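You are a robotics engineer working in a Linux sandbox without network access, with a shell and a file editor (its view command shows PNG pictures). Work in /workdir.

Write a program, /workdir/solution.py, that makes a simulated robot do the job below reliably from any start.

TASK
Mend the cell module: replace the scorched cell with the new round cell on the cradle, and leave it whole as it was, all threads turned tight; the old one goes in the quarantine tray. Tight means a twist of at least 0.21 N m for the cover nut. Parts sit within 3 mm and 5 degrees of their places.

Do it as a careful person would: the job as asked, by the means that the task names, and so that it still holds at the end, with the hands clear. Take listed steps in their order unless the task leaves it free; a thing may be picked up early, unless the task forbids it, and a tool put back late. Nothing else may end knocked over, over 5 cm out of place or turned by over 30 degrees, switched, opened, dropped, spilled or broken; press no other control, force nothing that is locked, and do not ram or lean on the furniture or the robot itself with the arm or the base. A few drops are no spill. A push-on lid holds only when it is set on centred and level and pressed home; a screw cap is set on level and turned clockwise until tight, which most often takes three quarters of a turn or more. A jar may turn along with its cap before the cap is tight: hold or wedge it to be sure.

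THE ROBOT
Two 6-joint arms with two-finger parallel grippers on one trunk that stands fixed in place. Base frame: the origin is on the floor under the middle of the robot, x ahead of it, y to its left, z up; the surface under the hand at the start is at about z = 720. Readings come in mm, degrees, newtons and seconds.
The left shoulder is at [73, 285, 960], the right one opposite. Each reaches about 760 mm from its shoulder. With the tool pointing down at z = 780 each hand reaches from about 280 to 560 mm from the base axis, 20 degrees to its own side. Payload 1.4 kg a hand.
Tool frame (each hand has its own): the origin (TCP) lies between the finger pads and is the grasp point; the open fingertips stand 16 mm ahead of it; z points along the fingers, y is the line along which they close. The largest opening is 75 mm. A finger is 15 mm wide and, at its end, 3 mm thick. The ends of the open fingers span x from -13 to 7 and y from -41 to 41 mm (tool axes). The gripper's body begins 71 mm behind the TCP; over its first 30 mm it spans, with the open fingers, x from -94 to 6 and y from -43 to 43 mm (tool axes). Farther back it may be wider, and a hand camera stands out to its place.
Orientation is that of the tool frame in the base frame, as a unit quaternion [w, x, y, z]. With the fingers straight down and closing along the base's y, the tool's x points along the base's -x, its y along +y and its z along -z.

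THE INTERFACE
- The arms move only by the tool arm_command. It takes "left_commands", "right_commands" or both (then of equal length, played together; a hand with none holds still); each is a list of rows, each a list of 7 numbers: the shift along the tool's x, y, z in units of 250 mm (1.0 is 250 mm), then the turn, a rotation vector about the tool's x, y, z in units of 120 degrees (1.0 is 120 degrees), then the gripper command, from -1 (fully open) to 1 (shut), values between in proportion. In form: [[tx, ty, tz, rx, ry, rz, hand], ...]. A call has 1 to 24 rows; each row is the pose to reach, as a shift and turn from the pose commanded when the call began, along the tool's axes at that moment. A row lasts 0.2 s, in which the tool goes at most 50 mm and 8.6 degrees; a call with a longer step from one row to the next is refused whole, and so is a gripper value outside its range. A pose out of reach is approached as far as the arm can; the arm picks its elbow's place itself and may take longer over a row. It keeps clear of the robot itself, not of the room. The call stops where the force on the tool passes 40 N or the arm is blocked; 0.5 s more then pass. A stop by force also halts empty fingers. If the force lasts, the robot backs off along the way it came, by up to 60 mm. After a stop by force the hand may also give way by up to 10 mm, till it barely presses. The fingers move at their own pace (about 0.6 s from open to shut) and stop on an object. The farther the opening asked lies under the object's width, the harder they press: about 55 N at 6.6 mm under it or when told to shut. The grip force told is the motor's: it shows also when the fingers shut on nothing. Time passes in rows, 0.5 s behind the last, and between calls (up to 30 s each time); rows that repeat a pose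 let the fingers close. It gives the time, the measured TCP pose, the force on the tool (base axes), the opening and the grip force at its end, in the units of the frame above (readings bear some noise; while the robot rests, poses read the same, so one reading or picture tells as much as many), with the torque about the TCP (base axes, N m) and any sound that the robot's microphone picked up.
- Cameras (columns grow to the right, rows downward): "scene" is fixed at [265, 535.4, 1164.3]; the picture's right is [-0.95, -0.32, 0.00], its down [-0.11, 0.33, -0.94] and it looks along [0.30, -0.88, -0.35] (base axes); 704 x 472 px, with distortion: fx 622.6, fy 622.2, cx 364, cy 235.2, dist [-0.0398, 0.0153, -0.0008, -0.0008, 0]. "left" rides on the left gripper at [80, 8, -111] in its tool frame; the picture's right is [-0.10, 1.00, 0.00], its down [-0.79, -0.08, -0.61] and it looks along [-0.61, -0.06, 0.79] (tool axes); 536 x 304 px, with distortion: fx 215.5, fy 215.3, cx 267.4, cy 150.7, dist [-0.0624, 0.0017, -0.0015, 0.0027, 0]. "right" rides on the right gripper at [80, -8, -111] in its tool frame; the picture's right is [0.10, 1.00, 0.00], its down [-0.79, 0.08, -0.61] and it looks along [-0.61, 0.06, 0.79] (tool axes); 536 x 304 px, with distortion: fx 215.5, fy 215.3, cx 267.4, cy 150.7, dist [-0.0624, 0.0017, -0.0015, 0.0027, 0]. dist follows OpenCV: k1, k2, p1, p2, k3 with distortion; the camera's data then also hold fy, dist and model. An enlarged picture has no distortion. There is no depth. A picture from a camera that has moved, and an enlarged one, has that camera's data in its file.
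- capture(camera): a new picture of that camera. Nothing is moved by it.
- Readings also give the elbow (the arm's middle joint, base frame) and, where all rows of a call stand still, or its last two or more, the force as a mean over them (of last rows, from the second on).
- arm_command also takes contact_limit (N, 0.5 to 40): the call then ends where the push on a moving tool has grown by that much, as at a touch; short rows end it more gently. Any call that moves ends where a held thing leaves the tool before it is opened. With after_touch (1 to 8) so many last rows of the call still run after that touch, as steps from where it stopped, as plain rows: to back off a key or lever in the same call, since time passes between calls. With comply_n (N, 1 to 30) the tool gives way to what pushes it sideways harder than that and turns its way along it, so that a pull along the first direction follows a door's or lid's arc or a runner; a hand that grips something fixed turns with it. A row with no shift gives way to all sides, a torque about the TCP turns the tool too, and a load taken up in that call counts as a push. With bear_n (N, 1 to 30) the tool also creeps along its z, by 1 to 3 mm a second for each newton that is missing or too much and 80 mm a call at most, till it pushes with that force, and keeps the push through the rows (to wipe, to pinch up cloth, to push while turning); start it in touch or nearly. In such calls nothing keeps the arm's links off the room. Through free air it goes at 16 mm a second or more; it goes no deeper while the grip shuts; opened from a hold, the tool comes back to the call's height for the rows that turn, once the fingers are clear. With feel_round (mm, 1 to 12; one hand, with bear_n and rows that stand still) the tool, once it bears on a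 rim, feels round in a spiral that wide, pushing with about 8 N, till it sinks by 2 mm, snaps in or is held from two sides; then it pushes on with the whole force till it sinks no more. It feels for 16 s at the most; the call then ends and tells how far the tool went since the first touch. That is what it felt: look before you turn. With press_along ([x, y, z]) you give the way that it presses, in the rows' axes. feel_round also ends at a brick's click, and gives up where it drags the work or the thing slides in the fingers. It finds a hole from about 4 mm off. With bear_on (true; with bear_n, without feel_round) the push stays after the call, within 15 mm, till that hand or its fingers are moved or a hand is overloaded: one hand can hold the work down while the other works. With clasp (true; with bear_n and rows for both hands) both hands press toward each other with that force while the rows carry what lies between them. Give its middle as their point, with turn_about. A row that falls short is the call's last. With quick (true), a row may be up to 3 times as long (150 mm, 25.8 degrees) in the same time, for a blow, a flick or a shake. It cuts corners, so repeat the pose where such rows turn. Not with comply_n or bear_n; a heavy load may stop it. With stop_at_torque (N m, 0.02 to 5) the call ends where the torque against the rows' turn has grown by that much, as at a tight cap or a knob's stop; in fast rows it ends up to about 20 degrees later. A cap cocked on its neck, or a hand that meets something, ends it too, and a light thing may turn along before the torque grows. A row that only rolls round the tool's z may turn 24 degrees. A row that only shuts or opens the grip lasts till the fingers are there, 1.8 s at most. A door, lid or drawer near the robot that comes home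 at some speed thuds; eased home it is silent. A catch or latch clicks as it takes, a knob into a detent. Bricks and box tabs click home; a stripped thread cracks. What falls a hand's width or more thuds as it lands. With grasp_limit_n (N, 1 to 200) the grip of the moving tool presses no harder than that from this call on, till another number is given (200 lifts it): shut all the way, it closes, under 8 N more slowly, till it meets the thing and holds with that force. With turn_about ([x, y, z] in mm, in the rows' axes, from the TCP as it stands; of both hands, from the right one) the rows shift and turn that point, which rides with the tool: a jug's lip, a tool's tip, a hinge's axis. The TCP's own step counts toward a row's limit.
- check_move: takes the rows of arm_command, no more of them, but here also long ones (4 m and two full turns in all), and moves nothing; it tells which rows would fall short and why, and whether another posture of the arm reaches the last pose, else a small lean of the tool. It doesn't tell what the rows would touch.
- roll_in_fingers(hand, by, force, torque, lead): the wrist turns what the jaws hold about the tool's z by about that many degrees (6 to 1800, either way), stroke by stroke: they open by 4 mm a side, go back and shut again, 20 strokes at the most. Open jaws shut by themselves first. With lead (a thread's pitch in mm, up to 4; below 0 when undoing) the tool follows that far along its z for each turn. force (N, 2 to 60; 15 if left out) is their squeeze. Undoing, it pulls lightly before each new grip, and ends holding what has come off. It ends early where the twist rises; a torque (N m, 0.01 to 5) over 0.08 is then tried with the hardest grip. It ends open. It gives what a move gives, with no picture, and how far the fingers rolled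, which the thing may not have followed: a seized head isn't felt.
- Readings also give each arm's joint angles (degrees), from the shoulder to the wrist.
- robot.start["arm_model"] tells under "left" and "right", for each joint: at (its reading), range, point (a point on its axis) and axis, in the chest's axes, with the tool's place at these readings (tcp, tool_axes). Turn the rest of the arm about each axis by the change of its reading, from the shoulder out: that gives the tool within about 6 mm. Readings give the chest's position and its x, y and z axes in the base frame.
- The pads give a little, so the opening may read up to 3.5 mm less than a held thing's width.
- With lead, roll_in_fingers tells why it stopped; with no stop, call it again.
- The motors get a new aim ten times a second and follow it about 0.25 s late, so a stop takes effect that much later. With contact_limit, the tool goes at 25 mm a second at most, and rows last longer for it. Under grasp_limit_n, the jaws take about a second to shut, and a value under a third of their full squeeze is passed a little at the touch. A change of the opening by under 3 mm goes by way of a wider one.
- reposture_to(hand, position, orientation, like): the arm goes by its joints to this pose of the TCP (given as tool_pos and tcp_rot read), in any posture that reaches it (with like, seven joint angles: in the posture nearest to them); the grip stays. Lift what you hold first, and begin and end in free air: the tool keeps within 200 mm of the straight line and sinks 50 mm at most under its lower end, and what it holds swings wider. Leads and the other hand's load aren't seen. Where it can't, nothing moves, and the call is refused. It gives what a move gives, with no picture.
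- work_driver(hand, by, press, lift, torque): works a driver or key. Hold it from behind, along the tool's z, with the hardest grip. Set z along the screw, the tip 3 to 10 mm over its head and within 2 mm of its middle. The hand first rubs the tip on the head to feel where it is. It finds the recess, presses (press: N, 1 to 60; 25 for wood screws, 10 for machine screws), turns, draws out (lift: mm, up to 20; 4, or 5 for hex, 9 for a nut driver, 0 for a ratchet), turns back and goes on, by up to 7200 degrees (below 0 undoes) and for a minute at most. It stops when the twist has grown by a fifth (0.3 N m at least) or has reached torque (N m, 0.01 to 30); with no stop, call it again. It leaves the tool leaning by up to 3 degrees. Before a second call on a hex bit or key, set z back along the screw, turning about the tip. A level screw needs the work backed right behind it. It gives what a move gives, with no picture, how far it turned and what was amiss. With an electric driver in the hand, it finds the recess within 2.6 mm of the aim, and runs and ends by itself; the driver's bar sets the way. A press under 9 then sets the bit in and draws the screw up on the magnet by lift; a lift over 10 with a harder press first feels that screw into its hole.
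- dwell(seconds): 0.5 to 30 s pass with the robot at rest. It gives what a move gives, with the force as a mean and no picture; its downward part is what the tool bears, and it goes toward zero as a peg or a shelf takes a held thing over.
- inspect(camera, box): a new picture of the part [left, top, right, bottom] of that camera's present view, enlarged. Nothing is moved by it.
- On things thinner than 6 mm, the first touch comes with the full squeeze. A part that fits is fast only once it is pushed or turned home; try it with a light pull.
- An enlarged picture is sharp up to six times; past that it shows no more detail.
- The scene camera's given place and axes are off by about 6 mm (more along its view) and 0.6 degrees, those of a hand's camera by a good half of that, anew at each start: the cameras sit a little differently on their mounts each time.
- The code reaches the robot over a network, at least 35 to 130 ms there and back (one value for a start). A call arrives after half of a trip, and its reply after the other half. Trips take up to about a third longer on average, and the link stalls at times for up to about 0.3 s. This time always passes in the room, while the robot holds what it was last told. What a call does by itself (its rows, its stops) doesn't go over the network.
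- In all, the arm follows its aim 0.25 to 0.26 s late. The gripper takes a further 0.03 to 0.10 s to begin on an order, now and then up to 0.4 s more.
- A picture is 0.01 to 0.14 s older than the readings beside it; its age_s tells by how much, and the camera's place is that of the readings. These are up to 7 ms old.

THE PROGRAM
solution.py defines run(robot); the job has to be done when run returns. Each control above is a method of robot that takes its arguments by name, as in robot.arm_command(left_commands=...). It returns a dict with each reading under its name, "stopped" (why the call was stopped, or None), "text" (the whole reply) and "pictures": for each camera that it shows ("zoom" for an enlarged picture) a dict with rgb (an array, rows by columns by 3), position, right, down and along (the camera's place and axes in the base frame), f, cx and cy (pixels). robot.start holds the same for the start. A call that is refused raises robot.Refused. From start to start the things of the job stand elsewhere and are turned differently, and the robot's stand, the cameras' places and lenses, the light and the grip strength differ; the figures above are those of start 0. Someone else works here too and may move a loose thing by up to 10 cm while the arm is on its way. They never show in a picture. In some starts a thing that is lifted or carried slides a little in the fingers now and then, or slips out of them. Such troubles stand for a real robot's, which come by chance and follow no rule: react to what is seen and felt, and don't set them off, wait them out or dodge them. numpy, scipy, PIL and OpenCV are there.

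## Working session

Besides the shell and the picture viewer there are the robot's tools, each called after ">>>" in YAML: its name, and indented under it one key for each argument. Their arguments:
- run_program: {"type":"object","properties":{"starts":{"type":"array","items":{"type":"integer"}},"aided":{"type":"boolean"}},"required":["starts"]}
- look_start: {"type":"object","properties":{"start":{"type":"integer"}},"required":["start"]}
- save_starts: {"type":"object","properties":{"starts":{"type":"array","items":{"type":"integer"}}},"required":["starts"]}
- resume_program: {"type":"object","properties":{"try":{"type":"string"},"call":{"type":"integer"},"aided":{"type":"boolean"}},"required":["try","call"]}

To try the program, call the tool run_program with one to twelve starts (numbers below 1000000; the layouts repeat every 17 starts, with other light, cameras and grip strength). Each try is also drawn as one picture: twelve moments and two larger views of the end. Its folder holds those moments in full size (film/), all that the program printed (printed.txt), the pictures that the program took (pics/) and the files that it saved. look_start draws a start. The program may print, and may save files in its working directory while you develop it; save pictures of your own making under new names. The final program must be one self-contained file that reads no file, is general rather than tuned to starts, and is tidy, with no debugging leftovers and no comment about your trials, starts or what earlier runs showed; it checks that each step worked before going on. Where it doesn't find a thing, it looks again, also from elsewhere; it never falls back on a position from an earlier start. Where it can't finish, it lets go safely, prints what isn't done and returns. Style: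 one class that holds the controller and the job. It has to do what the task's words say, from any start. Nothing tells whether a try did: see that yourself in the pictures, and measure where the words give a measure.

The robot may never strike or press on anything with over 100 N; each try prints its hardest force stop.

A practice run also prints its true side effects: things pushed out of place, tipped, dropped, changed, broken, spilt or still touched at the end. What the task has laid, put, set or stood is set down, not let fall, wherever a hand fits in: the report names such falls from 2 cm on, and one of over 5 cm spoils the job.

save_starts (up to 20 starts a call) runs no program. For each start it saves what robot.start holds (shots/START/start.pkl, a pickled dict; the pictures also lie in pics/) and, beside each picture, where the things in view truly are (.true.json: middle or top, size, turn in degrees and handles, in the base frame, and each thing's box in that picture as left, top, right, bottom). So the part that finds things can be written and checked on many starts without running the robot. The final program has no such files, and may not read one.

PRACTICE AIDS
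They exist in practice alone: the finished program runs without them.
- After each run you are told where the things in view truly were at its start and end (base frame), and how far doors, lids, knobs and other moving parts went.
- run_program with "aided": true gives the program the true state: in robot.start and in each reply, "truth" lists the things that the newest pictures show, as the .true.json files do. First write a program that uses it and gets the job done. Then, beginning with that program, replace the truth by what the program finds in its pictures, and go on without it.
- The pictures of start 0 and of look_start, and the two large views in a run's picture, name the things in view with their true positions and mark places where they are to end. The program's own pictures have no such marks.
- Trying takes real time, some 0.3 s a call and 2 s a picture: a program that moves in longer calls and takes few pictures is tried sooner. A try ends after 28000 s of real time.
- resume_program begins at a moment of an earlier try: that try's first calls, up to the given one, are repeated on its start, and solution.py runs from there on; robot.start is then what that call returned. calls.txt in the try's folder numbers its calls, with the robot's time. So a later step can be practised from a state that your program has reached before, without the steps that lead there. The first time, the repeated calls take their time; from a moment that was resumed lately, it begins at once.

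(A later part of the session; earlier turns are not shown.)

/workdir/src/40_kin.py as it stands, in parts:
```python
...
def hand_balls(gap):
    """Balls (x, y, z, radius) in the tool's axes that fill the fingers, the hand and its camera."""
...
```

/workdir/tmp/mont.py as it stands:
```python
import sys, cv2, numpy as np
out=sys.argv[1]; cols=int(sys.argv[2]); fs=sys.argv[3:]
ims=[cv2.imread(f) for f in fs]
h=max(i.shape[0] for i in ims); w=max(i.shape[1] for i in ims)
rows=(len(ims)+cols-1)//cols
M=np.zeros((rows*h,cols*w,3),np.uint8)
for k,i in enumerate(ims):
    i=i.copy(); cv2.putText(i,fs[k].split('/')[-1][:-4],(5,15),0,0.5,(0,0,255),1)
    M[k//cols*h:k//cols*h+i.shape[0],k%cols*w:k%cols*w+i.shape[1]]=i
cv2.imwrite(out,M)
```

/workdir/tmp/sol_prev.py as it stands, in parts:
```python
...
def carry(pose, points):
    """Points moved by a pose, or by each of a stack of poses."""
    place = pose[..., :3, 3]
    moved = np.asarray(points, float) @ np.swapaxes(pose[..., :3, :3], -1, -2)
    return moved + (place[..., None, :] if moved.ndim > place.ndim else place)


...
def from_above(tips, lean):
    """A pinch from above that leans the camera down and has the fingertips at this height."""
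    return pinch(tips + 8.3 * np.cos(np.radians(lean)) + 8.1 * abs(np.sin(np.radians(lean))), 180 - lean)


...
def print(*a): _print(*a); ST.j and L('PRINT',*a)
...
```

View /workdir/tmp/m.png

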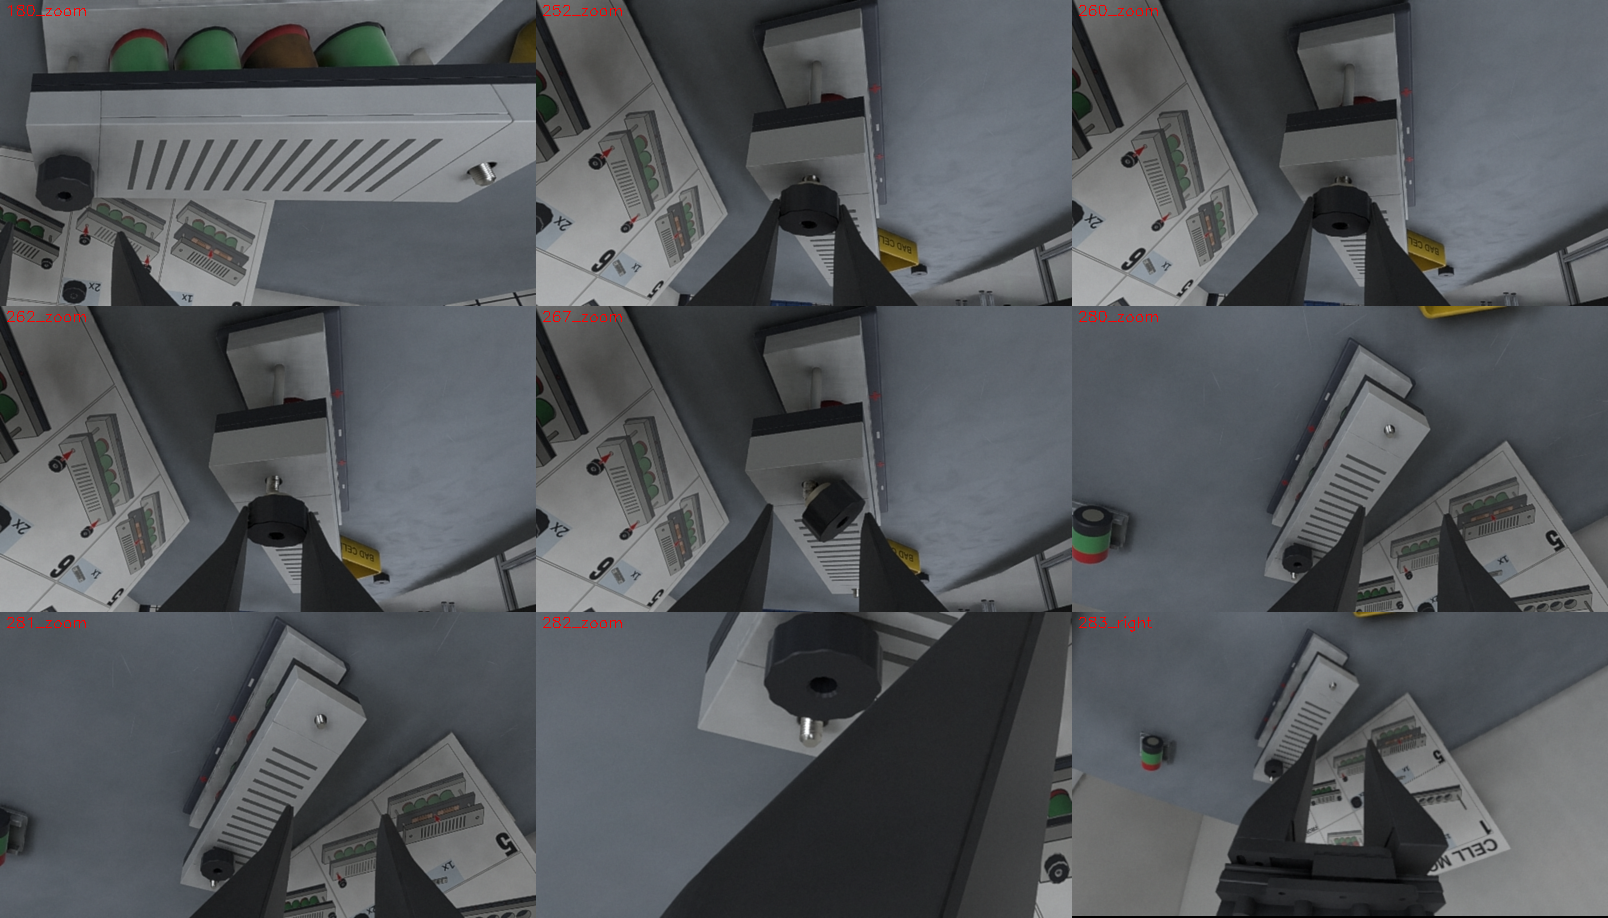

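```bash
cd /workdir && cat src/60_control.py; for n in 252 260 262 267; do cat runs/045_start52/pics/${n}_zoom.json; echo; done; grep -h "comes_off\|slide" runs/042_start3[1-4]/log.txt | cut -c1-130 | head -50
```

```text
class CellModuleRepair:
    """Drives the two arms by their joints, keeps a map of the things on the table, and does the job."""

    def __init__(self, robot):
        self.robot = robot
        self.things, self.stands, self.drag = {}, [], {}
        self.random, self.reason = np.random.default_rng(0), None
        self.arms = [self.make_arm(name, side) for name, side in (("left", 1), ("right", -1))]
        self.read(robot.start)
        for arm in self.arms:
            arm.aim = arm.joints.copy()
            arm.lens = make_view(robot.start["pictures"][arm.name])
            arm.mount = arm.finger_mount = arm.given_mount = inv(arm.read_pose) @ arm.lens.pose

    def make_arm(self, name, side):
        start = self.robot.start
        points = np.array(start["arm_model"][name]["point"]) + start["chest position"]
        return SimpleNamespace(name=name, side=side, root=np.r_[points[0, :2], points[1, 2]], joints=None,
                               play=np.zeros(6), lag=FRICTION_LAG.copy(),
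                               opening=OPENING, held=None, terms=USUAL_ERRORS, sightings=[])

    # ------------------------------------------------------------ readings and motion

    def read(self, reply):
        for arm in self.arms:
            if f"{arm.name}_tool_pos" in reply:
                joints = np.delete(np.array(reply[f"{arm.name}_joint angles"], float), 2)
                if arm.joints is not None:
                    arm.play = np.clip(arm.play + (joints - arm.joints) / PLAY, -1, 1)
                arm.joints = joints
                arm.read_pose = frame(forward(arm, joints)[:3, :3], reply[f"{arm.name}_tool_pos"])
                arm.gap, arm.squeeze = reply[f"{arm.name}_finger_gap"], reply[f"{arm.name}_gripper_force"]
                arm.force, arm.moment = (np.array(reply[f"{arm.name}_{key}"], float) for key in ("wrist_force", "moment"))
        return reply

    def call(self, control, **arguments):
        return self.read(getattr(self.robot, control)(**arguments))

    @staticmethod
    def correction(arm, joints, play, terms=None):
        """What takes a pose as it is read to where it truly is."""
        return forward(arm, joints + joint_errors(arm, joints, play, terms)) @ inv(forward(arm, joints))

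    def tool(self, arm):
        """The true pose of the tool."""
        return self.correction(arm, arm.joints, arm.play) @ arm.read_pose

    def send(self, arm, aims, opening=None, **options):
        """Set the fingers, then give the motors these aims, a row each or more; False if it was stopped."""
        last, stride = forward(arm, arm.aim), 3 if options.get("quick") else 1
        poses = [] if opening is None else [last]
        arm.opening = arm.opening if opening is None else float(np.clip(opening, 0, OPENING))
        for pose in forward(arm, np.array(aims)):
            length, angle = apart(last, pose)
            count = int(np.ceil(max(length / 45, angle / 7.8, 1e-6) / stride))
            poses += [blend(last, pose, (step + 1) / count) for step in range(count)]
            last = pose
        for first in range(0, len(poses), 24):
            start = inv(forward(arm, arm.aim))
            rows = [np.r_[untwist(start @ pose) / np.repeat([250, 120], 3), 1 - 2 * arm.opening / OPENING].tolist()
                    for pose in poses[first:first + 24]]
            reply = self.call("arm_command", **{f"{arm.name}_commands": rows}, **options)
            if reply["stopped"] or "out of reach" in reply["text"]:
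                arm.aim, self.reason = arm.joints.copy(), reply["stopped"] or "out of reach"
                return False
            arm.aim = inverse(arm, poses[first:first + 24][-1])
        return True

    @staticmethod
    def lead(arm, joints, way):
        """How far the aims must lie from the joints to bear what is held and to move each joint its way."""
        load = np.r_[0, np.abs(gravity_load(arm, joints)), 0, 0]
        lead = way * (np.where(way > 0, arm.lag[0], arm.lag[1]) + LOAD_LAG * load)
        if arm.held:
            heights = forward(arm, joints + np.vstack([np.zeros(6), 0.1 * np.eye(6)]))[:, 2, 3]
            lead += np.degrees(kind_of(arm.held.name).weight * (heights[1:] - heights[0]) / np.radians(100) / STIFFNESS)
        return lead

    def follow(self, arm, path, opening=None, free=False, **options):
        """Follow a path of joint readings; if it runs through free air, learn the joints' friction from how it ends."""
        aims, trail = [], arm.joints.copy()
        for joints in path:
            trail = np.clip(trail, joints - 0.15, joints + 0.15)
            aims.append(joints + self.lead(arm, joints, (joints - trail) / 0.15))
        aims += aims[-1:] * (3 if options.get("quick") else 1)
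        recent = path[-1] - (path[-4] if len(path) > 3 else arm.joints)
        if not self.send(arm, np.clip(aims, JOINT_LOW + (0, 0, 3, 0, 0, 0), JOINT_HIGH), opening, **options):
            return False
        if free:
            short = np.clip(path[-1] - arm.joints, -0.5, 0.5)
            arm.lag += 0.15 * np.array([short * (recent > 0.4), -short * (recent < -0.4)])
            arm.lag = np.clip(arm.lag, FRICTION_LAG - 0.4, FRICTION_LAG + 0.4)
        return True

    def grip(self, arm, opening):
        self.send(arm, [arm.aim], opening)

    def anchor(self, arm):
        """Make the motors' aim known by naming the present pose as the one to reach."""
        pose = forward(arm, arm.joints)
        aim = arm.joints.copy()
        try:
            self.call("reposture_to", hand=arm.name, position=pose[:3, 3].tolist(), like=np.insert(aim, 2, 0).tolist(),
                      orientation=np.roll(Rotation.from_matrix(pose[:3, :3]).as_quat(), 1).tolist())
            arm.aim = aim
        except self.robot.Refused:
            pass

    # ------------------------------------------------------------ cameras

    def hand_view(self, arm, view):
        """Add the true place of the camera, and what its hand hides, to a picture just taken."""
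        arm.read_pose = view.pose @ inv(arm.given_mount)
        view.hand, view.read_pose, view.joints, view.play = arm.name, arm.read_pose, arm.joints, arm.play
        view.pose, view.hulls = self.camera(arm, view), self.hulls(arm)
        return view

    def camera(self, arm, view, values=None):
        """The true pose of a hand's camera when it took a picture."""
        terms, mount = (arm.terms, arm.mount) if values is None else values
        return self.correction(arm, view.joints, view.play, terms) @ view.read_pose @ mount

    def enlarge(self, camera, lens, pixels):
        """An enlarged picture of the part of a camera's view that holds these pixels."""
        low, high = np.clip(pixels.min(0), 0, lens.size), np.clip(pixels.max(0), 0, lens.size)
        half = lens.size / 2 * np.clip(((high - low) / lens.size).max(), 1 / 6, 1)
        middle = np.clip((low + high) / 2, half, lens.size - half)
        box = np.round(np.r_[middle - half, middle + half]).astype(int).tolist()
        return make_view(self.call("inspect", camera=camera, box=box)["pictures"]["zoom"])

    def snap(self, arm, points=None, border=8.0):
        """A picture from a hand's camera: the whole view, or enlarged on these points."""
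        if points is None:
            return self.hand_view(arm, make_view(self.call("capture", camera=arm.name)["pictures"][arm.name]))
        seen = carry(inv(self.tool(arm) @ arm.mount), points)
        pixels = project(arm.lens, np.vstack([seen + border * way for way in (X, -X, Y, -Y)]))
        pixels = pixels[pixels[:, 0] > -1e4] if (pixels[:, 0] > -1e4).any() else np.array([(0, 0), arm.lens.size])
        return self.hand_view(arm, self.enlarge(arm.name, arm.lens, pixels))

    def find_mount(self, arm):
        """Measure where the camera sits on the hand from its picture of the fingers."""
        shape = finger_outline(arm.gap)
        view = self.snap(arm, carry(self.tool(arm), np.vstack([rows[:, :3] for rows, _ in shape.marks])))
        view.hulls = []
        fits = [fit_edges(view, shape, self.tool(arm) @ shift(*offset), (4, 4, 4, 0.02, 0.02, 0.02), 6)
                for offset in np.vstack([np.zeros(3), 4 * np.eye(3), -4 * np.eye(3)])]
        fit = max(fits, key=lambda fit: fit.count)
        if fit.support > 0.8:
            arm.mount = arm.finger_mount = inv(fit.pose) @ view.pose
        return fit.support > 0.8

    def calibrate(self):
        """Fit the arms' joint errors and camera mounts, and the places where the module stood, to its sightings."""
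        pivot = shift(z=80)
        usual = np.r_[USUAL_ERRORS, np.zeros(6)]
        doubt = np.r_[[2.0] * 6, 0.06, 0.08, 0.5, 0.02 + 0.4 * PLAY, [0.5] * 3, [0.35] * 3]

        def unpack(values):
            errors = [(own[:15], twist(own[15:]) @ arm.finger_mount) for arm, own in zip(self.arms, values[:42].reshape(2, -1))]
            return errors, [level(*place) for place in values[42:].reshape(-1, 3)]

        def misses(values):
            errors, places = unpack(values)
            parts = [(values[:42] - np.tile(usual, 2)) / np.tile(doubt, 2)]
            for arm, own in zip(self.arms, errors):
                parts += [untwist(inv(places[stand] @ pivot) @ self.camera(arm, view, own) @ seen @ pivot) / noise
                          for view, seen, noise, stand in arm.sightings]
            return np.concatenate(parts)

        start = np.r_[usual, usual, np.ravel([(*pose[:2, 3], heading(pose[:3, 0])) for pose in self.stands])]
        errors, self.stands = unpack(least_squares(misses, start, loss="soft_l1", f_scale=2.0, ftol=1e-4).x)
        for arm, own in zip(self.arms, errors):
            arm.terms, arm.mount = own
        self.things["module"].pose = self.stands[-1]
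{"position": [566.7, -345.7, 908.1], "right": [-0.9952, -0.0885, -0.0415], "down": [-0.0715, 0.3695, 0.9265], "along": [-0.0666, 0.925, -0.3741], "f": 312.9, "cx": 268.9, "cy": 239.4, "age_s": 0.042}
{"position": [568.5, -344.9, 908.4], "right": [-0.9935, -0.1049, -0.0452], "down": [-0.082, 0.3786, 0.9219], "along": [-0.0795, 0.9195, -0.3848], "f": 308.9, "cx": 265.5, "cy": 236.8, "age_s": 0.046}
{"position": [566.9, -342.5, 914.7], "right": [-0.9934, -0.1089, -0.0354], "down": [-0.0746, 0.3804, 0.9218], "along": [-0.0869, 0.9184, -0.3861], "f": 315.9, "cx": 273.2, "cy": 241.0, "age_s": 0.018}
{"position": [564.7, -343.8, 910.9], "right": [-0.9938, -0.1061, -0.0333], "down": [-0.0714, 0.3791, 0.9226], "along": [-0.0853, 0.9192, -0.3843], "f": 313.5, "cx": 278.5, "cy": 240.0, "age_s": 0.025}
110 282s  slide L 8.0 = True err[ -3.7   1.1 -12.1] F[-10.   5. -11.] (1)
111 283s  slide L 5 = True err[-1.6  0.8 -0.9] F[ 2. -1.  1.] (1)
111 283s  comes_off w(L 8 -135..80 r5.97) = False  (3)
116 294s  slide L 8.0 = True err[-1.1 -0.  -3.6] F[-0. -1. -4.] (1)
117 294s  comes_off w(L 8 -135..80 r6.57) = True  (3)
193 445s  slide R 8.0 = True err[-1.4  0.1 -9.8] F[ -6.  -2. -10.] (1)
194 446s  slide R 5 = True err[-0.  -0.1 -0.5] F[2. 0. 6.] (1)
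194 446s  comes_off w(R 8 -81..134 r5.97) = False  (3)
201 459s  slide R 8.0 = True err[1.4 0.  0.7] F[ 0. -1. -2.] (1)
202 459s  comes_off w(R 8 -81..134 r6.57) = True  (3)
108 288s  slide L 8.0 = True err[ -1.4  -0.1 -12. ] F[-6.  2. -9.] (1)
109 289s  slide L 5 = True err[ 0.3 -0.1 -0.8] F[-0.  0.  3.] (1)
109 289s  comes_off w(L 8 -127..88 r5.97) = False  (3)
114 300s  slide L 8.0 = True err[ 0.5 -1.3 -1.2] F[-0.  0. -4.] (1)
115 300s  comes_off w(L 8 -127..88 r6.57) = True  (3)
208 600s  slide R 8.0 = True err[-3.4 -0.7 -7.8] F[-15.  -2.  -9.] (1)
210 601s  slide R 5 = True err[-3.9 -1.4  0.2] F[12.  3.  3.] (1)
210 601s  comes_off w(R 42 -41..99 r5.83) = False  (4)
220 623s  slide R 8.0 = True err[-0.2  1.3 -1. ] F[ 2.  1. -3.] (1)
221 623s  comes_off w(R 42 -41..99 r6.22) = True  (3)
449 984s   slide L 8.0 = True err[ -3.2   1.  -11. ] F[ -7.   3. -11.] (1)
450 986s   slide L 5 = True err[-1.6 -0.  -0.1] F[ 6. -3.  6.] (1)
450 986s   comes_off w(L 7 -127..88 r5.40) = False  (3)
536 1157s   slide R 8.0 = True err[ -2.1  -1.1 -10.5] F[-13. -12.  -8.] (1)
537 1158s   slide R 5 = True err[-2.3  0.2  2.1] F[11.  9.  2.] (1)
537 1158s   comes_off w(R 36 -41..99 r5.64) = False  (3)
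114 296s  slide L 8.0 = True err[-1.7  0.4 -9.3] F[ -3.   1. -11.] (1)
115 297s  slide L 5 = True err[-1.7  0.1 -0.7] F[-1. -2.  2.] (1)
115 297s  comes_off w(L 8 -122..93 r5.97) = False  (3)
121 309s  slide L 8.0 = True err[ 0.1 -0.5 -0.9] F[ 0.  1. -3.] (1)
122 309s  comes_off w(L 8 -122..93 r6.57) = True  (3)
203 512s  slide L 8.0 = True err[  0.    1.4 -10.6] F[-14.   8. -10.] (1)
204 512s  slide L 5 = True err[ 1.3 -1.   2.1] F[12. -8.  2.] (1)
204 512s  comes_off w(L 24 -102..48 r5.92) = False  (3)
214 530s  slide L 8.0 = True err[ 0.1  1.9 -0.9] F[-6.  3. -2.] (1)
215 530s  comes_off w(L 24 -102..48 r6.33) = True  (3)
433 881s   slide L 8.0 = True err[ -1.9   1.3 -10.3] F[ -4.   2. -12.] (1)
434 882s   slide L 5 = True err[-1.2  0.2 -0.1] F[-0.  1.  4.] (1)
434 882s   comes_off w(L 7 -122..93 r5.40) = False  (3)
508 1035s   slide L 8.0 = True err[-0.6 -0.5 -9.9] F[-11.   5.  -8.] (1)
509 1036s   slide L 5 = True err[ 0.6 -0.6  2.8] F[14. -6.  2.] (1)
509 1036s   comes_off w(L 23 -107..53 r5.61) = False  (3)
108 292s  slide R 8.0 = True err[  0.1  -1.1 -10.1] F[-17.  -5.  -3.] (1)
109 294s  slide R 5 = True err[0.3 0.5 1.5] F[12.  4.  2.] (1)
109 294s  comes_off w(R 13 -72..108 r6.00) = False  (3)
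114 304s  slide R 8.0 = True err[ 0.8 -0.   2.6] F[-12.  -4.  -2.] (1)
115 304s  comes_off w(R 13 -72..108 r6.50) = True  (3)
177 439s  slide R 8.0 = True err[ -1.2  -0.1 -11.4] F[ -5.   1. -10.] (1)
178 440s  slide R 5 = True err[ 0.2 -0.3 -0.1] F[0. 1. 3.] (1)
178 440s  comes_off w(R 8 -106..109 r5.97) = False  (3)
```

```bash
cd /workdir && cat tmp/sl.py | head -30; python3 tmp/sl.py 041 042 2>&1 | tail -30; cat tmp/t.py; grep -h "slide" runs/04[12]_start*/log.txt | grep "8.0 =" | sed 's/.*err\[//; s/\].*//' | awk '{print 12.5+$3}' | sort -n | tr '\n' ' '
```

```text
import sys,re,glob,numpy as np
for f in sorted(sum((glob.glob('/workdir/runs/%s*/log.txt'%r) for r in sys.argv[1:]),[])):
    prev=None; out=[]; n=0
    for l in open(f):
        if '=====' in l: st=l.split('=====')[1].split()[0]
        if 'close ' in l: prev=None
        if 'check_hold' in l:
            m=np.array(re.search(r'mid\[(.*?)\]',l).group(1).split(),float); ax=np.array(re.search(r'ax\[(.*?)\]',l).group(1).split(),float); n+=1
            if 'False' in l: out.append('s%s@%s FALSE'%(st,l.split()[0]))
            if prev is not None and (np.abs(m-prev[0]).max()>1.5 or np.abs(ax-prev[1]).max()>.05): out.append('s%s@%s d%s a%s'%(st,l.split()[0],(m-prev[0]).round(1),(ax-prev[1]).round(2)))
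            prev=m,ax
    print(f.split('/')[-2],n,*out)
041_start18 8
041_start20 18
041_start22 18
041_start26 25 s1@126 d[0.2 0.  2.9] a[ 0.02  0.   -0.01] s6@326 d[-1.7  0.5 -0.1] a[ 0.   -0.01  0.  ] s6@351 d[ 2.  -0.1 -0.6] a[0.01 0.01 0.  ] s7@392 d[ 0.3 -0.7  5.1] a[0.01 0.   0.  ]
041_start27 20
041_start28 18 s2@272 d[-2.4  0.2  1.8] a[ 0.06 -0.01 -0.04]
041_start29 23 s5@272 d[-1.2 -0.9  1.9] a[ 0.   -0.01  0.  ] s6@349 d[ 0.5 -0.3 -1.6] a[-0.01  0.    0.  ]
041_start30 20 s6@301 d[-0.3  0.1  3. ] a[-0.01  0.    0.02] s6@351 d[ 0.9  0.1 -1.9] a[-0.01 -0.    0.  ]
042_start31 4
042_start32 19
042_start33 18
042_start34 19 s1@119 d[-1.6  0.5  1.8] a[ 0.01 -0.01 -0.01] s5@237 d[-1.6  0.2  3.6] a[ 0.04  0.01 -0.02] s8@370 d[ 0.7 -0.1 -1.9] a[-0.02  0.01  0.01]
042_start35 18
042_start36 20 s1@127 d[-0.2 -1.1  2.4] a[ 0.03 -0.   -0.01]
042_start38 20 s6@260 d[-0.8 -0.8  2. ] a[ 0. -0.  0.]
042_start40 20 s1@121 d[-0.7 -0.5  1.6] a[0.02 0.   0.  ] s8@514 d[-2.1  0.   1.5] a[ 0.03  0.   -0.01]
042_start41 40 s7@437 FALSE
042_start42 24 s2@238 d[-3.8  0.   5.9] a[ 0.01  0.01 -0.02] s7@521 d[1.3 0.5 5. ] a[ 0.   -0.    0.01]
042_start49 20
042_start50 18 s2@225 d[-1.2 -0.2  2.4] a[ 0.03  0.   -0.01]
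import sys; sys.path.insert(0,'/workdir')
from solution import *
import json,glob,pickle
np.set_printoptions(precision=2,suppress=True,linewidth=170)
def load(f):
    d=json.load(open(f[:-4]+'.json')); d['rgb']=cv2.imread(f)[:,:,::-1]; return d
if __name__=='__main__':
  fs=sorted(glob.glob('/workdir/runs/011_start2/pics/*zoom*.png'))
  ims=[]
  for f in fs[7:9]:
    d=load(f); print({k:v for k,v in d.items() if k!='rgb'})
    v=make_view(d); rgb,shown,grid=plan_view(v,824,(521,-350),190)
    print(len(lid_guesses(v,824,(521,-350),190)))
    ims.append(rgb*shown[...,None])
  cv2.imwrite('/workdir/tmp/m.png',np.hstack(ims)[:,:,::-1])
def views(path,*tags):
    out=[]
    f=open(path,'rb'); all_=[]
    while f.peek(1): all_+=pickle.load(f)
    for tag,d,k in all_:
        if not tags or any(t in tag for t in tags):
            v=SimpleNamespace(**d); v.rgb=v.rgb.astype('f4'); v.tag=tag; v.k=k; out.append(v)
    return out
def sends(run):
    f=open(f'/workdir/runs/{run}/sends.pkl','rb'); out=[]
    while f.peek(1): out.append(SimpleNamespace(**pickle.load(f)))
    return out
def state(name):
    def cv(o):
        t=o[0]
        if t=='NS': return SimpleNamespace(**{k:cv(v) for k,v in o[1].items()})
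        if t=='NT': return globals()[o[1]](*[cv(v) for v in o[2]])
        if t=='L': return [cv(v) for v in o[1]]
        if t=='T': return tuple(cv(v) for v in o[1])
        if t=='D': return {k:cv(v) for k,v in o[1].items()}
        return o[1]
    j=CellModuleRepair.__new__(CellModuleRepair); vars(j).update(cv(pickle.load(open('/workdir/runs/'+name+'.pkl','rb')))); return j
-0.1 0.3 0.4 0.4 0.5 0.6 0.6 0.7 0.8 0.9 0.9 1 1 1 1.1 1.1 1.1 1.1 1.1 1.1 1.2 1.2 1.2 1.3 1.3 1.4 1.4 1.4 1.5 1.5 1.5 1.5 1.6 1.6 1.6 1.6 1.6 1.8 1.8 1.9 2 2 2 2 2 2 2.1 2.1 2.1 2.2 2.2 2.2 2.4 2.4 2.4 2.4 2.5 2.5 2.6 2.7 2.7 2.7 2.7 2.7 3.1 3.2 4.5 4.6 4.6 4.7 5.5 5.6 5.9 6 6.3 6.4 7.3 7.5 8.9 8.9 8.9 9.6 9.7 9.9 10.1 10.4 10.5 10.6 10.7 10.7 10.8 11 11.1 11.3 11.3 11.3 11.5 11.5 11.6 11.6 11.6 11.6 11.7 11.7 11.8 11.9 11.9 11.9 12.1 12.3 12.4 12.5 12.6 12.8 13.2 13.2 13.2 13.2 13.3 13.5 13.6 13.6 13.8 13.8 14.3 15.1 15.3 16.6 16.9 17 26.3 
```

```bash
cd /workdir && grep -nE "inspect|capture" runs/045_start54/calls.txt | tail -16 | tr '\n' ';'; F=$(ls runs/045_start54/pics/*.png | grep -v 000_ | tail -16 | head -6); python3 tmp/mont.py tmp/m.png 3 $F; cat src/62_plan.py
```

```text
734:734 1526.7 s inspect;736:736 1530.0 s inspect;737:737 1530.7 s inspect;738:738 1531.0 s inspect;744:744 1537.7 s inspect;745:745 1538.3 s inspect;746:746 1538.6 s inspect;748:748 1542.1 s inspect;749:749 1542.7 s inspect;750:750 1543.0 s inspect;756:756 1549.5 s inspect;757:757 1550.2 s inspect;758:758 1550.5 s inspect;760:760 1553.8 s inspect;761:761 1554.7 s inspect;762:762 1555.0 s inspect;
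    # ------------------------------------------------------------ paths

    def balls(self, arm, joints, gap=None):
        """Centres and radii of balls that fill the arm and its hand: as that is now, or empty and open by gap."""
        joints = np.nan_to_num(joints + joint_errors(arm, joints))
        hand = hand_balls(arm.opening if gap is None else gap)
        if arm.held and gap is None:
            load = np.array(kind_of(arm.held.name).balls)
            hand = np.vstack([hand, np.c_[carry(arm.held.grasp, load[:, :3]), load[:, 3]]])
        centres, radii = arm_balls(arm, joints)
        return np.concatenate([carry(forward(arm, joints), hand[:, :3]), centres], -2), np.r_[hand[:, 3], radii]

    def clearance(self, points, ignore=()):
        """Distance of points from the things on the map; beyond 120 mm it is only rough."""
        free = distance(TRUNK, points)
        for shape, pose in self.obstacles(ignore):
            local, ends = carry(inv(pose), points), corners(shape)
            away = distance(Shape([Box(ends.min(0), ends.max(0))]), local)
            away[away < 120] = distance(shape, local[away < 120])
            free = np.minimum(free, away)
        return free

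    def room(self, arm, joints, ignore=(), gap=None, alone=False):
        """The least distance from the arm to anything else, for each set of joint readings."""
        centres, radii = self.balls(arm, joints, gap)
        free = np.minimum(centres[..., 2] - TABLE, self.clearance(centres, ignore))
        if not alone:
            theirs, sizes = self.balls(self.other(arm), self.other(arm).joints)
            for centre, size in zip(theirs[sizes > 10], sizes[sizes > 10]):
                free = np.minimum(free, np.linalg.norm(centres - centre, axis=-1) - size - 25)
        return (free - radii).min(-1)

    def other(self, arm):
        return self.arms[arm is self.arms[0]]

    def stepped(self, arm, corners, pace):
        """A path through these sets of joint readings in even steps of about so many millimetres."""
        path = [corners[0]]
        for first, second in zip(corners, corners[1:]):
            count = int(np.ceil(self.travel_length(arm, first, second) / pace - 1e-6))
            path += list(np.linspace(first, second, count + 1)[1:])

    @staticmethod
    def travel_length(arm, first, second):
        poses = forward(arm, np.linspace(first, second, 4))
        return sum(max(length, 5.5 * angle) for length, angle in map(apart, poses, poses[1:]))

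    def route(self, arm, goal):
        """Corners of a free way from the present joint readings to the goal, or None; from tight ends it leads away."""
        start, lift = arm.joints, np.array([0, -1.0, 0.2, 0.6, 0, 0])
        ends = self.room(arm, np.array([start, goal]))
        if ends[1] < -20 or leeway(goal) < -4:
            return None

        def escapes(joints):
            found = inverse(arm, np.array([shift(z=up) @ forward(arm, joints) @ shift(z=-back)
                                           for up, back in ((45, 0), (0, 45), (110, 0), (60, 60))]))
            return [joints + lift * degrees for degrees in (0, 6, 14, 30)] + list(found[leeway(found) > 0])

        def free(corners, margin, growth):
            path = self.stepped(arm, corners, 10.0)
            gone = np.arange(len(path)) * growth
            needed = np.minimum(margin, np.minimum(ends[0] - 1 + gone, ends[1] - 1 + gone[::-1]))
            return leeway(path).min() > min(0, leeway(start), leeway(goal)) - 0.5 and (self.room(arm, path) > needed).all()

        ways = sorted(([start, first, second, goal] for first in escapes(start) for second in escapes(goal)),
                      key=lambda way: np.linalg.norm(np.diff(way, axis=0), axis=1).sum())
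        for spread in np.linspace(3, 25, 60):
            first, second = (end + lift * self.random.uniform(0, 30) + self.random.normal(0, spread, 6) for end in (start, goal))
            ways.append([start, first, second, goal])
        return next((way for limits in ((20, 1.5), (12, 0.3)) for way in ways if free(way, *limits)), None)

    def travel(self, arm, goal, pace=36.0):
        """Go to these joint readings round the things, speeding up and slowing down gently."""
        corners = self.route(arm, goal)
        if corners is None:
            raise Trouble(f"no free way for the {arm.name} arm")
        fine = self.stepped(arm, corners, 2.0)
        gone, marks = 0.0, []
        while gone < len(fine) - 1:
            gone += min(pace / 2, 3 + 0.6 * gone, 1.5 + 0.4 * (len(fine) - 1 - gone))
            marks.append(min(int(gone), len(fine) - 1))
        if not self.follow(arm, fine[marks + [-1]], free=True):
            raise Trouble(f"the {arm.name} arm met something on its way")
        if (np.abs(goal - arm.joints) > (1.8, 3, 3.5, 2.8, 1.8, 1.8)).any() and self.room(arm, arm.joints) > 10:
            self.anchor(arm)
            self.follow(arm, [goal])

    def slide(self, arm, pose, pace=8.0, **options):
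        """Move the tool to a true pose along a straight line."""
        start = self.tool(arm)
        length, angle = apart(start, pose)
        count = int(max(length, 3 * angle) / pace) + 1
        path = solve(arm, np.array([blend(start, pose, (step + 1) / count) for step in range(count)]))
        if leeway(path).min() < -8:
            raise Trouble(f"the {arm.name} arm cannot reach there")
        return self.follow(arm, path, **options)

    def draw_back(self, arm, length):
        """Move the tool back along itself, or else up or toward the shoulder, whichever is within reach."""
        start = self.tool(arm)
        ends = [start @ shift(z=-length), shift(z=length) @ start, shift(*length * unit(arm.root - start[:3, 3])) @ start]
        return self.slide(arm, next((end for end in ends if leeway(solve(arm, end)) > -3), ends[-1]), 4)

    def viewpoints(self, arm, points, count=600, near=70.0, far=220.0, lowest=33.0):
        """Joint readings, drawn at random, at which the hand's camera sees most of these points from a safe place."""
        middle, draw = points.mean(0), self.random.uniform
        facing = heading(middle - arm.root)
        poses = np.array([pointing_down(middle, facing + draw(-25, 25), draw(-10, 50)) @ spin(X * draw(-20, 20))
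                          @ spin(Z * draw(-100, 100)) @ shift(-80, 0, 111)
                          @ shift(*(111 + draw(near, far)) * np.array([draw(0.1, 0.6), draw(-0.35, 0.35), -1]))
                          for _ in range(count)])
        joints = solve(arm, poses)
        good = (leeway(joints) > 6) & (self.room(arm, joints, alone=True) > 45)
        lens = SimpleNamespace(**{**vars(arm.lens), "hulls": self.hulls(arm)})
        cameras = poses[good] @ arm.mount
        seen = in_sight(lens, carry(inv(cameras), points), 12).mean(-1)
        steep = unit(cameras[:, :3, 3] - middle)[:, 2]
        return joints[good][(seen > 0.85) & (steep > np.sin(np.radians(lowest)))]

    @staticmethod
    def hulls(arm):
        return [carry(inv(arm.mount), hull) for hull in hand_hulls(arm.gap)]

    def settle(self, arm, pose, point=(0, 0, 0), across=0.5, depth=1.5, tilt=0.8, tries=12):
        """Bring the tool close to a true pose, judged at a point that rides with it; the wrist takes up small errors.

        Small steps of the joints scatter, so the tolerances grow from try to try. False if it did not get there.
        """
        weights = 1 / np.array([across, across, depth, tilt, tilt, 0.6 * tilt])
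        extra = np.zeros(6)

        def miss(tool):
            return weights * np.r_[carry(pose, point) - carry(tool, point), angles(pose[:3, :3] @ tool[:3, :3].T)]

        for attempt in range(tries):
            tool, before = self.tool(arm), arm.joints
            error = miss(tool)
            if max(norm(error[:2]), np.abs(error[2:]).max()) < 1 + 0.02 * attempt ** 2:
                return True
            nudged = forward(arm, before + 0.1 * np.eye(6)) @ inv(forward(arm, before)) @ tool
            slopes = np.array([error - miss(other) for other in nudged]).T / 0.1
            moving = np.ones(6, bool)
            for _ in range(6):
                step = np.linalg.lstsq(np.vstack([slopes * moving, np.diag(0.1 / LEAST_STEP)]), np.r_[error, np.zeros(6)], None)[0]
                short = np.where(moving, np.abs(step) / LEAST_STEP, np.inf)
                if short.min() >= 1:
                    break
                moving[short.argmin()] = False
            way = np.sign(step) * moving
            wanted = step * moving + (way - arm.play) * np.abs(way) * np.maximum(arm.terms[9:15], 0)
            if not self.send(arm, [before + wanted + self.lead(arm, before, way) + way * extra] * 2):
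                raise Trouble(f"the {arm.name} hand was stopped: {self.reason}")
            gone = (arm.joints - before) * way
            extra += 0.15 * moving * (gone < 0.4 * np.abs(wanted)) - 0.5 * np.clip(gone - np.abs(wanted) - 0.1, 0, 0.6)
        return np.abs(miss(self.tool(arm))).max() < 2
```

View /workdir/tmp/m.png

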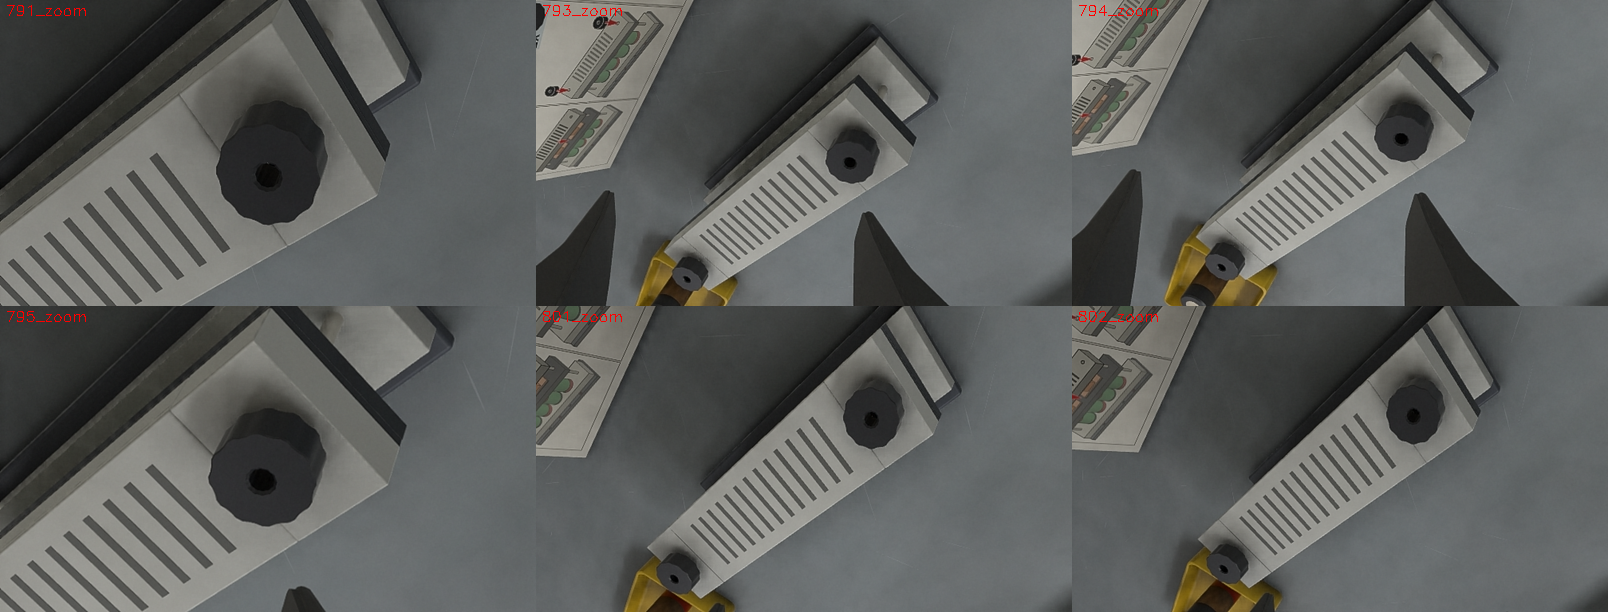

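```bash
cd /workdir
grep -n "def hand_balls" -B2 -A22 src/40_kin.py src/50_vision.py | cut -d- -f3- ; cat src/50_vision.py | sed -n '60,178p'
cat > tmp/a.py <<'E'
from t import *
hand=hand_balls(42.)
for name,axis,h in (('upright',np.eye(3),0),):
  for lean in range(-50,71,5):
    for tips in (6.5,):
      T=from_above(tips,lean); c=carry(T,hand[:,:3]); z=c[:,2]-hand[:,3]; big=hand[:,3]>7
      print(lean,'low %.1f body %.1f'%(z.min(),z[big].min()),end=' | ')
E
cd tmp && python3 a.py
```

```text
src/40_kin.py:129:def hand_balls(gap):
    """Balls (x, y, z, radius) in the tool's axes that fill the fingers, the hand and its camera."""
    finger = [(x, 1.7, 14.6, 1.7) for x in (4, 0, -4)] + [(x, 2.3, 8, 2.3) for x in (3.3, -4, -11)]
    finger += [(x, 3, 0, 3) for x in (2.6, -8, -19)] + [(x, 4.2, -11, 4.2) for x in (1.5, -10, -21, -32)]
    finger += [(x, 7, -25, 7) for x in (-1, -15, -30, -45)] + [(x, 9, -40, 9) for x in (-3, -20, -40, -60)]
    finger += [(x, 11, -60, 11) for x in (-5, -25, -45, -65, -86)]
    finger = np.array(finger) + (0, gap / 2, 0, 0)
    body = [(x, y, -79, 15) for x in (-8, -32, -56, -81) for y in (-30, 0, 30)] + [(-84, 0, -103, 14)]
    body += [(-44, 0, z, 31) for z in (-110, -140, -170, -200)]
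    camera = [(x, 0, -124, 10) for x in (0, 20, 40, 60)] + [(86, y, -120, 17) for y in (-7, 7)]
    return np.vstack([finger, finger * (1, -1, 1, 1), body, camera])


def arm_balls(arm, joints):
    """Centres and radii of balls that fill the forearm and the wrist."""
    _, elbow, wrist, hand, _ = links(arm, joints)
    forearm = carry(wrist, [(-share * 245, 0, -share ** 3 * 60) for share in np.linspace(0, 1, 6)])
    motor = carry(hand, [(45, 0, 0), (45, 0, 40)])
    return np.concatenate([forearm, motor], -2), np.array([46.0] * 6 + [40.0] * 2)
        return None
    rows, points = rows[keep], points[keep]
    pixels = project(view, points)
    along = unit(project(view, points + 0.2 * rows[:, 3:6] @ pose[:3, :3].T) - pixels)
    across = along[:, ::-1] * (1, -1)
    inner = project(view, points + 0.2 * rows[:, 6:9] @ pose[:3, :3].T) - pixels
    across *= np.where((inner * across).sum(1) < 0, -1, 1)[:, None]
    scale = view.focal[0] / points[:, 2]
    width = max(2.0, millimetres * np.median(scale))
    step = max(0.5, width / 20)
    offsets = np.arange(-np.ceil(width / step) - 3, np.ceil(width / step) + 4) * step
    line = pixels[:, None] + offsets[None, :, None] * across[:, None]
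    profile = np.sqrt(sum(colours(view, line + side * along[:, None]) for side in (-1.5, 0, 1.5)) / 3 + 4)
    slope = profile[:, 4:] + profile[:, 3:-1] - profile[:, 1:-3] - profile[:, :-4]
    offsets, colour = offsets[3:-3], rows[:, 9:]
    answer = np.where(colour.any(1)[:, None], np.einsum("nkc,nc->nk", slope, colour), np.linalg.norm(slope, axis=2) / 1.7)
    middle = answer[:, 1:-1]
    peaks = np.where((middle >= answer[:, :-2]) & (middle > answer[:, 2:]), middle, 0)
    best = np.argmax(np.sqrt(np.maximum(peaks, 0)) * np.exp(-0.5 * (offsets / width) ** 2), 1)
    each = np.arange(len(rows))
    before, peak, after = (answer[each, best + k] for k in range(3))
    exact = offsets[best] + step * np.clip(0.5 * (before - after) / (before - 2 * peak + after - 1e-9), -1, 1)
    return SimpleNamespace(points=rows[:, :3], found=pixels + exact[:, None] * across, across=across, scale=scale,
                           strength=np.clip((peaks[each, best] - 0.2) / 0.6, 0, 1))


def fit_edges(view, shape, guess, spread, reach, screens=(), pivot=(0, 0, 0)):
    """Refine the pose of a shape on the edges of a picture; poses are given as view.pose is.

    spread is the doubt of the guess: three shifts and three turns in the shape's axes, about the pivot.
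    reach is how far an edge is looked for at first. support is the share of the edges in sight that were found.
    """
    to_camera = inv(view.pose)
    screens = [(screen, to_camera @ pose) for screen, pose in screens]
    start = pose = to_camera @ guess @ shift(*pivot)
    spread, back = np.asarray(spread, float), inv(shift(*pivot))
    for millimetres in np.geomspace(reach, 0.6, 3 + int(2 * np.log2(reach))):
        match = match_edges(view, shape, pose @ back, screens, millimetres)
        if match is None:
            return SimpleNamespace(pose=guess, support=0.0, count=0)

        def misses(trial):
            return ((project(view, carry(trial @ back, match.points)) - match.found) * match.across).sum(1) / match.scale

        for tight in (1.0, 0.6, 0.4):
            miss = misses(pose)
            slopes = np.stack([(misses(pose @ twist(0.01 * step)) - miss) / 0.01 for step in np.eye(6)], 1)
            width = np.maximum(tight * millimetres, np.hypot(0.25, 0.6 / match.scale))
            weight = match.strength / (1 + (miss / width) ** 2) ** 2 / width ** 2 * (np.abs(slopes).max(1) < 50)
            normal = (slopes.T * weight) @ slopes + np.diag(spread ** -2)
            pull = (slopes.T * weight) @ miss + untwist(inv(start) @ pose) / spread ** 2
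            pose = pose @ twist(-np.linalg.solve(normal, pull))
    hits = (np.abs(misses(pose)) < 0.35 + 1 / match.scale) & (match.strength > 0.2)
    return SimpleNamespace(pose=view.pose @ pose @ back, support=float(hits.mean()), count=int(hits.sum()),
                           points=match.points, hits=hits)


def sight_weight(ray, size):
    """How well a picture along this ray, or each of these, tells the place of a thing of this size: inverse covariance."""
    length = np.linalg.norm(ray, axis=-1)[..., None, None]
    along = unit(ray)[..., :, None] * unit(ray)[..., None, :]
    return (np.eye(3) - along) / (0.2 + length / 2000) ** 2 + along / (0.5 + 0.4 * length / size) ** 2


def level_doubt(weight):
    """How far off, in the level, a place with this inverse covariance may be."""
    return np.sqrt(np.trace(inv(weight)[..., :2, :2], axis1=-2, axis2=-1))


def plan_view(view, height, centre, half, pitch=1.0):
    """The picture redrawn on a level plane; also where it shows that plane, and the place of each pixel."""
    steps = np.arange(-half, half + pitch / 2, pitch)
    grid = np.stack(np.broadcast_arrays(centre[0] + steps[None], centre[1] + steps[:, None], height), -1)
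    points = carry(inv(view.pose), grid)
    return colours(view, project(view, points)), in_sight(view, points), grid


def blobs(mask, grid, smallest, largest):
    """Middle, long direction, length and width of the patches of a plan view with so many pixels."""
    _, labels, stats, _ = cv2.connectedComponentsWithStats(mask.astype(np.uint8))
    found = []
    for label in np.flatnonzero((stats[1:, 4] > smallest) & (stats[1:, 4] < largest)) + 1:
        points = grid[labels == label]
        values, vectors = np.linalg.eigh(np.cov(points.T))
        length, width = np.sqrt(12 * np.maximum(values[[2, 1]], 0))
        found.append(SimpleNamespace(middle=points.mean(0), way=vectors[:, 2], length=length, width=width, points=points))
    return found


def lid_guesses(view, height, centre, half):
    """Poses of the lid that agree with a row of dark slots at about this height."""
    rgb, shown, grid = plan_view(view, height, centre, half)
    grey = rgb.mean(2)
    ground = cv2.morphologyEx(grey, cv2.MORPH_CLOSE, np.ones((7, 7), np.uint8))
    bars = [bar for bar in blobs((grey < 0.84 * ground) & shown, grid, 50, 260) if 27 < bar.length < 46 and bar.width < 6.5]
    row = []
    for bar in bars:
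        side = np.cross(bar.way, Z)
        near = [other for other in bars if abs(other.way @ bar.way) > 0.98 and norm(other.middle - bar.middle) < 140
                and abs((other.middle - bar.middle) @ bar.way) < 3 + 0.2 * norm(other.middle - bar.middle)]
        if len(near) > len(row):
            row, level = sorted(near, key=lambda other: other.middle @ side), np.c_[side, bar.way, Z]
    if len(row) < 4:
        return []
    gaps = np.diff([bar.middle @ level[:, 0] for bar in row])
    run = max(np.split(np.arange(len(row)), np.flatnonzero(np.abs(gaps / np.median(gaps) - 1) > 0.25) + 1), key=len)
    if not (4 <= len(run) <= 13 and 7.5 < np.median(gaps) < 13):
        return []
    row, numbers = [row[index] for index in run], np.arange(len(run))
    ends = np.array([bar.middle + sign * level[:, 1] * bar.length / 2 for bar in row for sign in (1, -1)])
    eye, start = view.pose[:3, 3], frame(level, ends.mean(0))
    model = np.array([(10 * number, 18 * sign, LID_TOP) for number in numbers for sign in (1, -1)])
    middle = model.mean(0)

    def misses(six):
        return np.r_[400 * (unit(carry(start @ twist(six), model - middle) - eye) - unit(ends - eye)).ravel(), six[3:] / 2]

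    pose = start @ twist(least_squares(misses, np.zeros(6)).x) @ shift(*-middle)
    return [pose @ shift(60 - 10 * first) for first in range(int(13 - numbers[-1]))]
-50 low -13.2 body -13.2 | -45 low -3.9 body -3.9 | -40 low 5.5 body 5.5 | -35 low 10.0 body 14.8 | -30 low 9.6 body 21.6 | -25 low 9.1 body 27.6 | -20 low 8.7 body 33.5 | -15 low 8.2 body 39.1 | -10 low 7.6 body 44.4 | -5 low 7.1 body 49.3 | 0 low 6.5 body 53.8 | 5 low 6.6 body 54.3 | 10 low 6.8 body 54.4 | 15 low 6.9 body 54.1 | 20 low 6.9 body 53.3 | 25 low 7.0 body 52.2 | 30 low 7.1 body 50.6 | 35 low 7.1 body 48.6 | 40 low 7.1 body 42.2 | 45 low 7.1 body 29.0 | 50 low 7.1 body 15.5 | 55 low 1.8 body 1.8 | 60 low -12.0 body -12.0 | 65 low -25.8 body -25.8 | 70 low -39.4 body -39.4 | 
```

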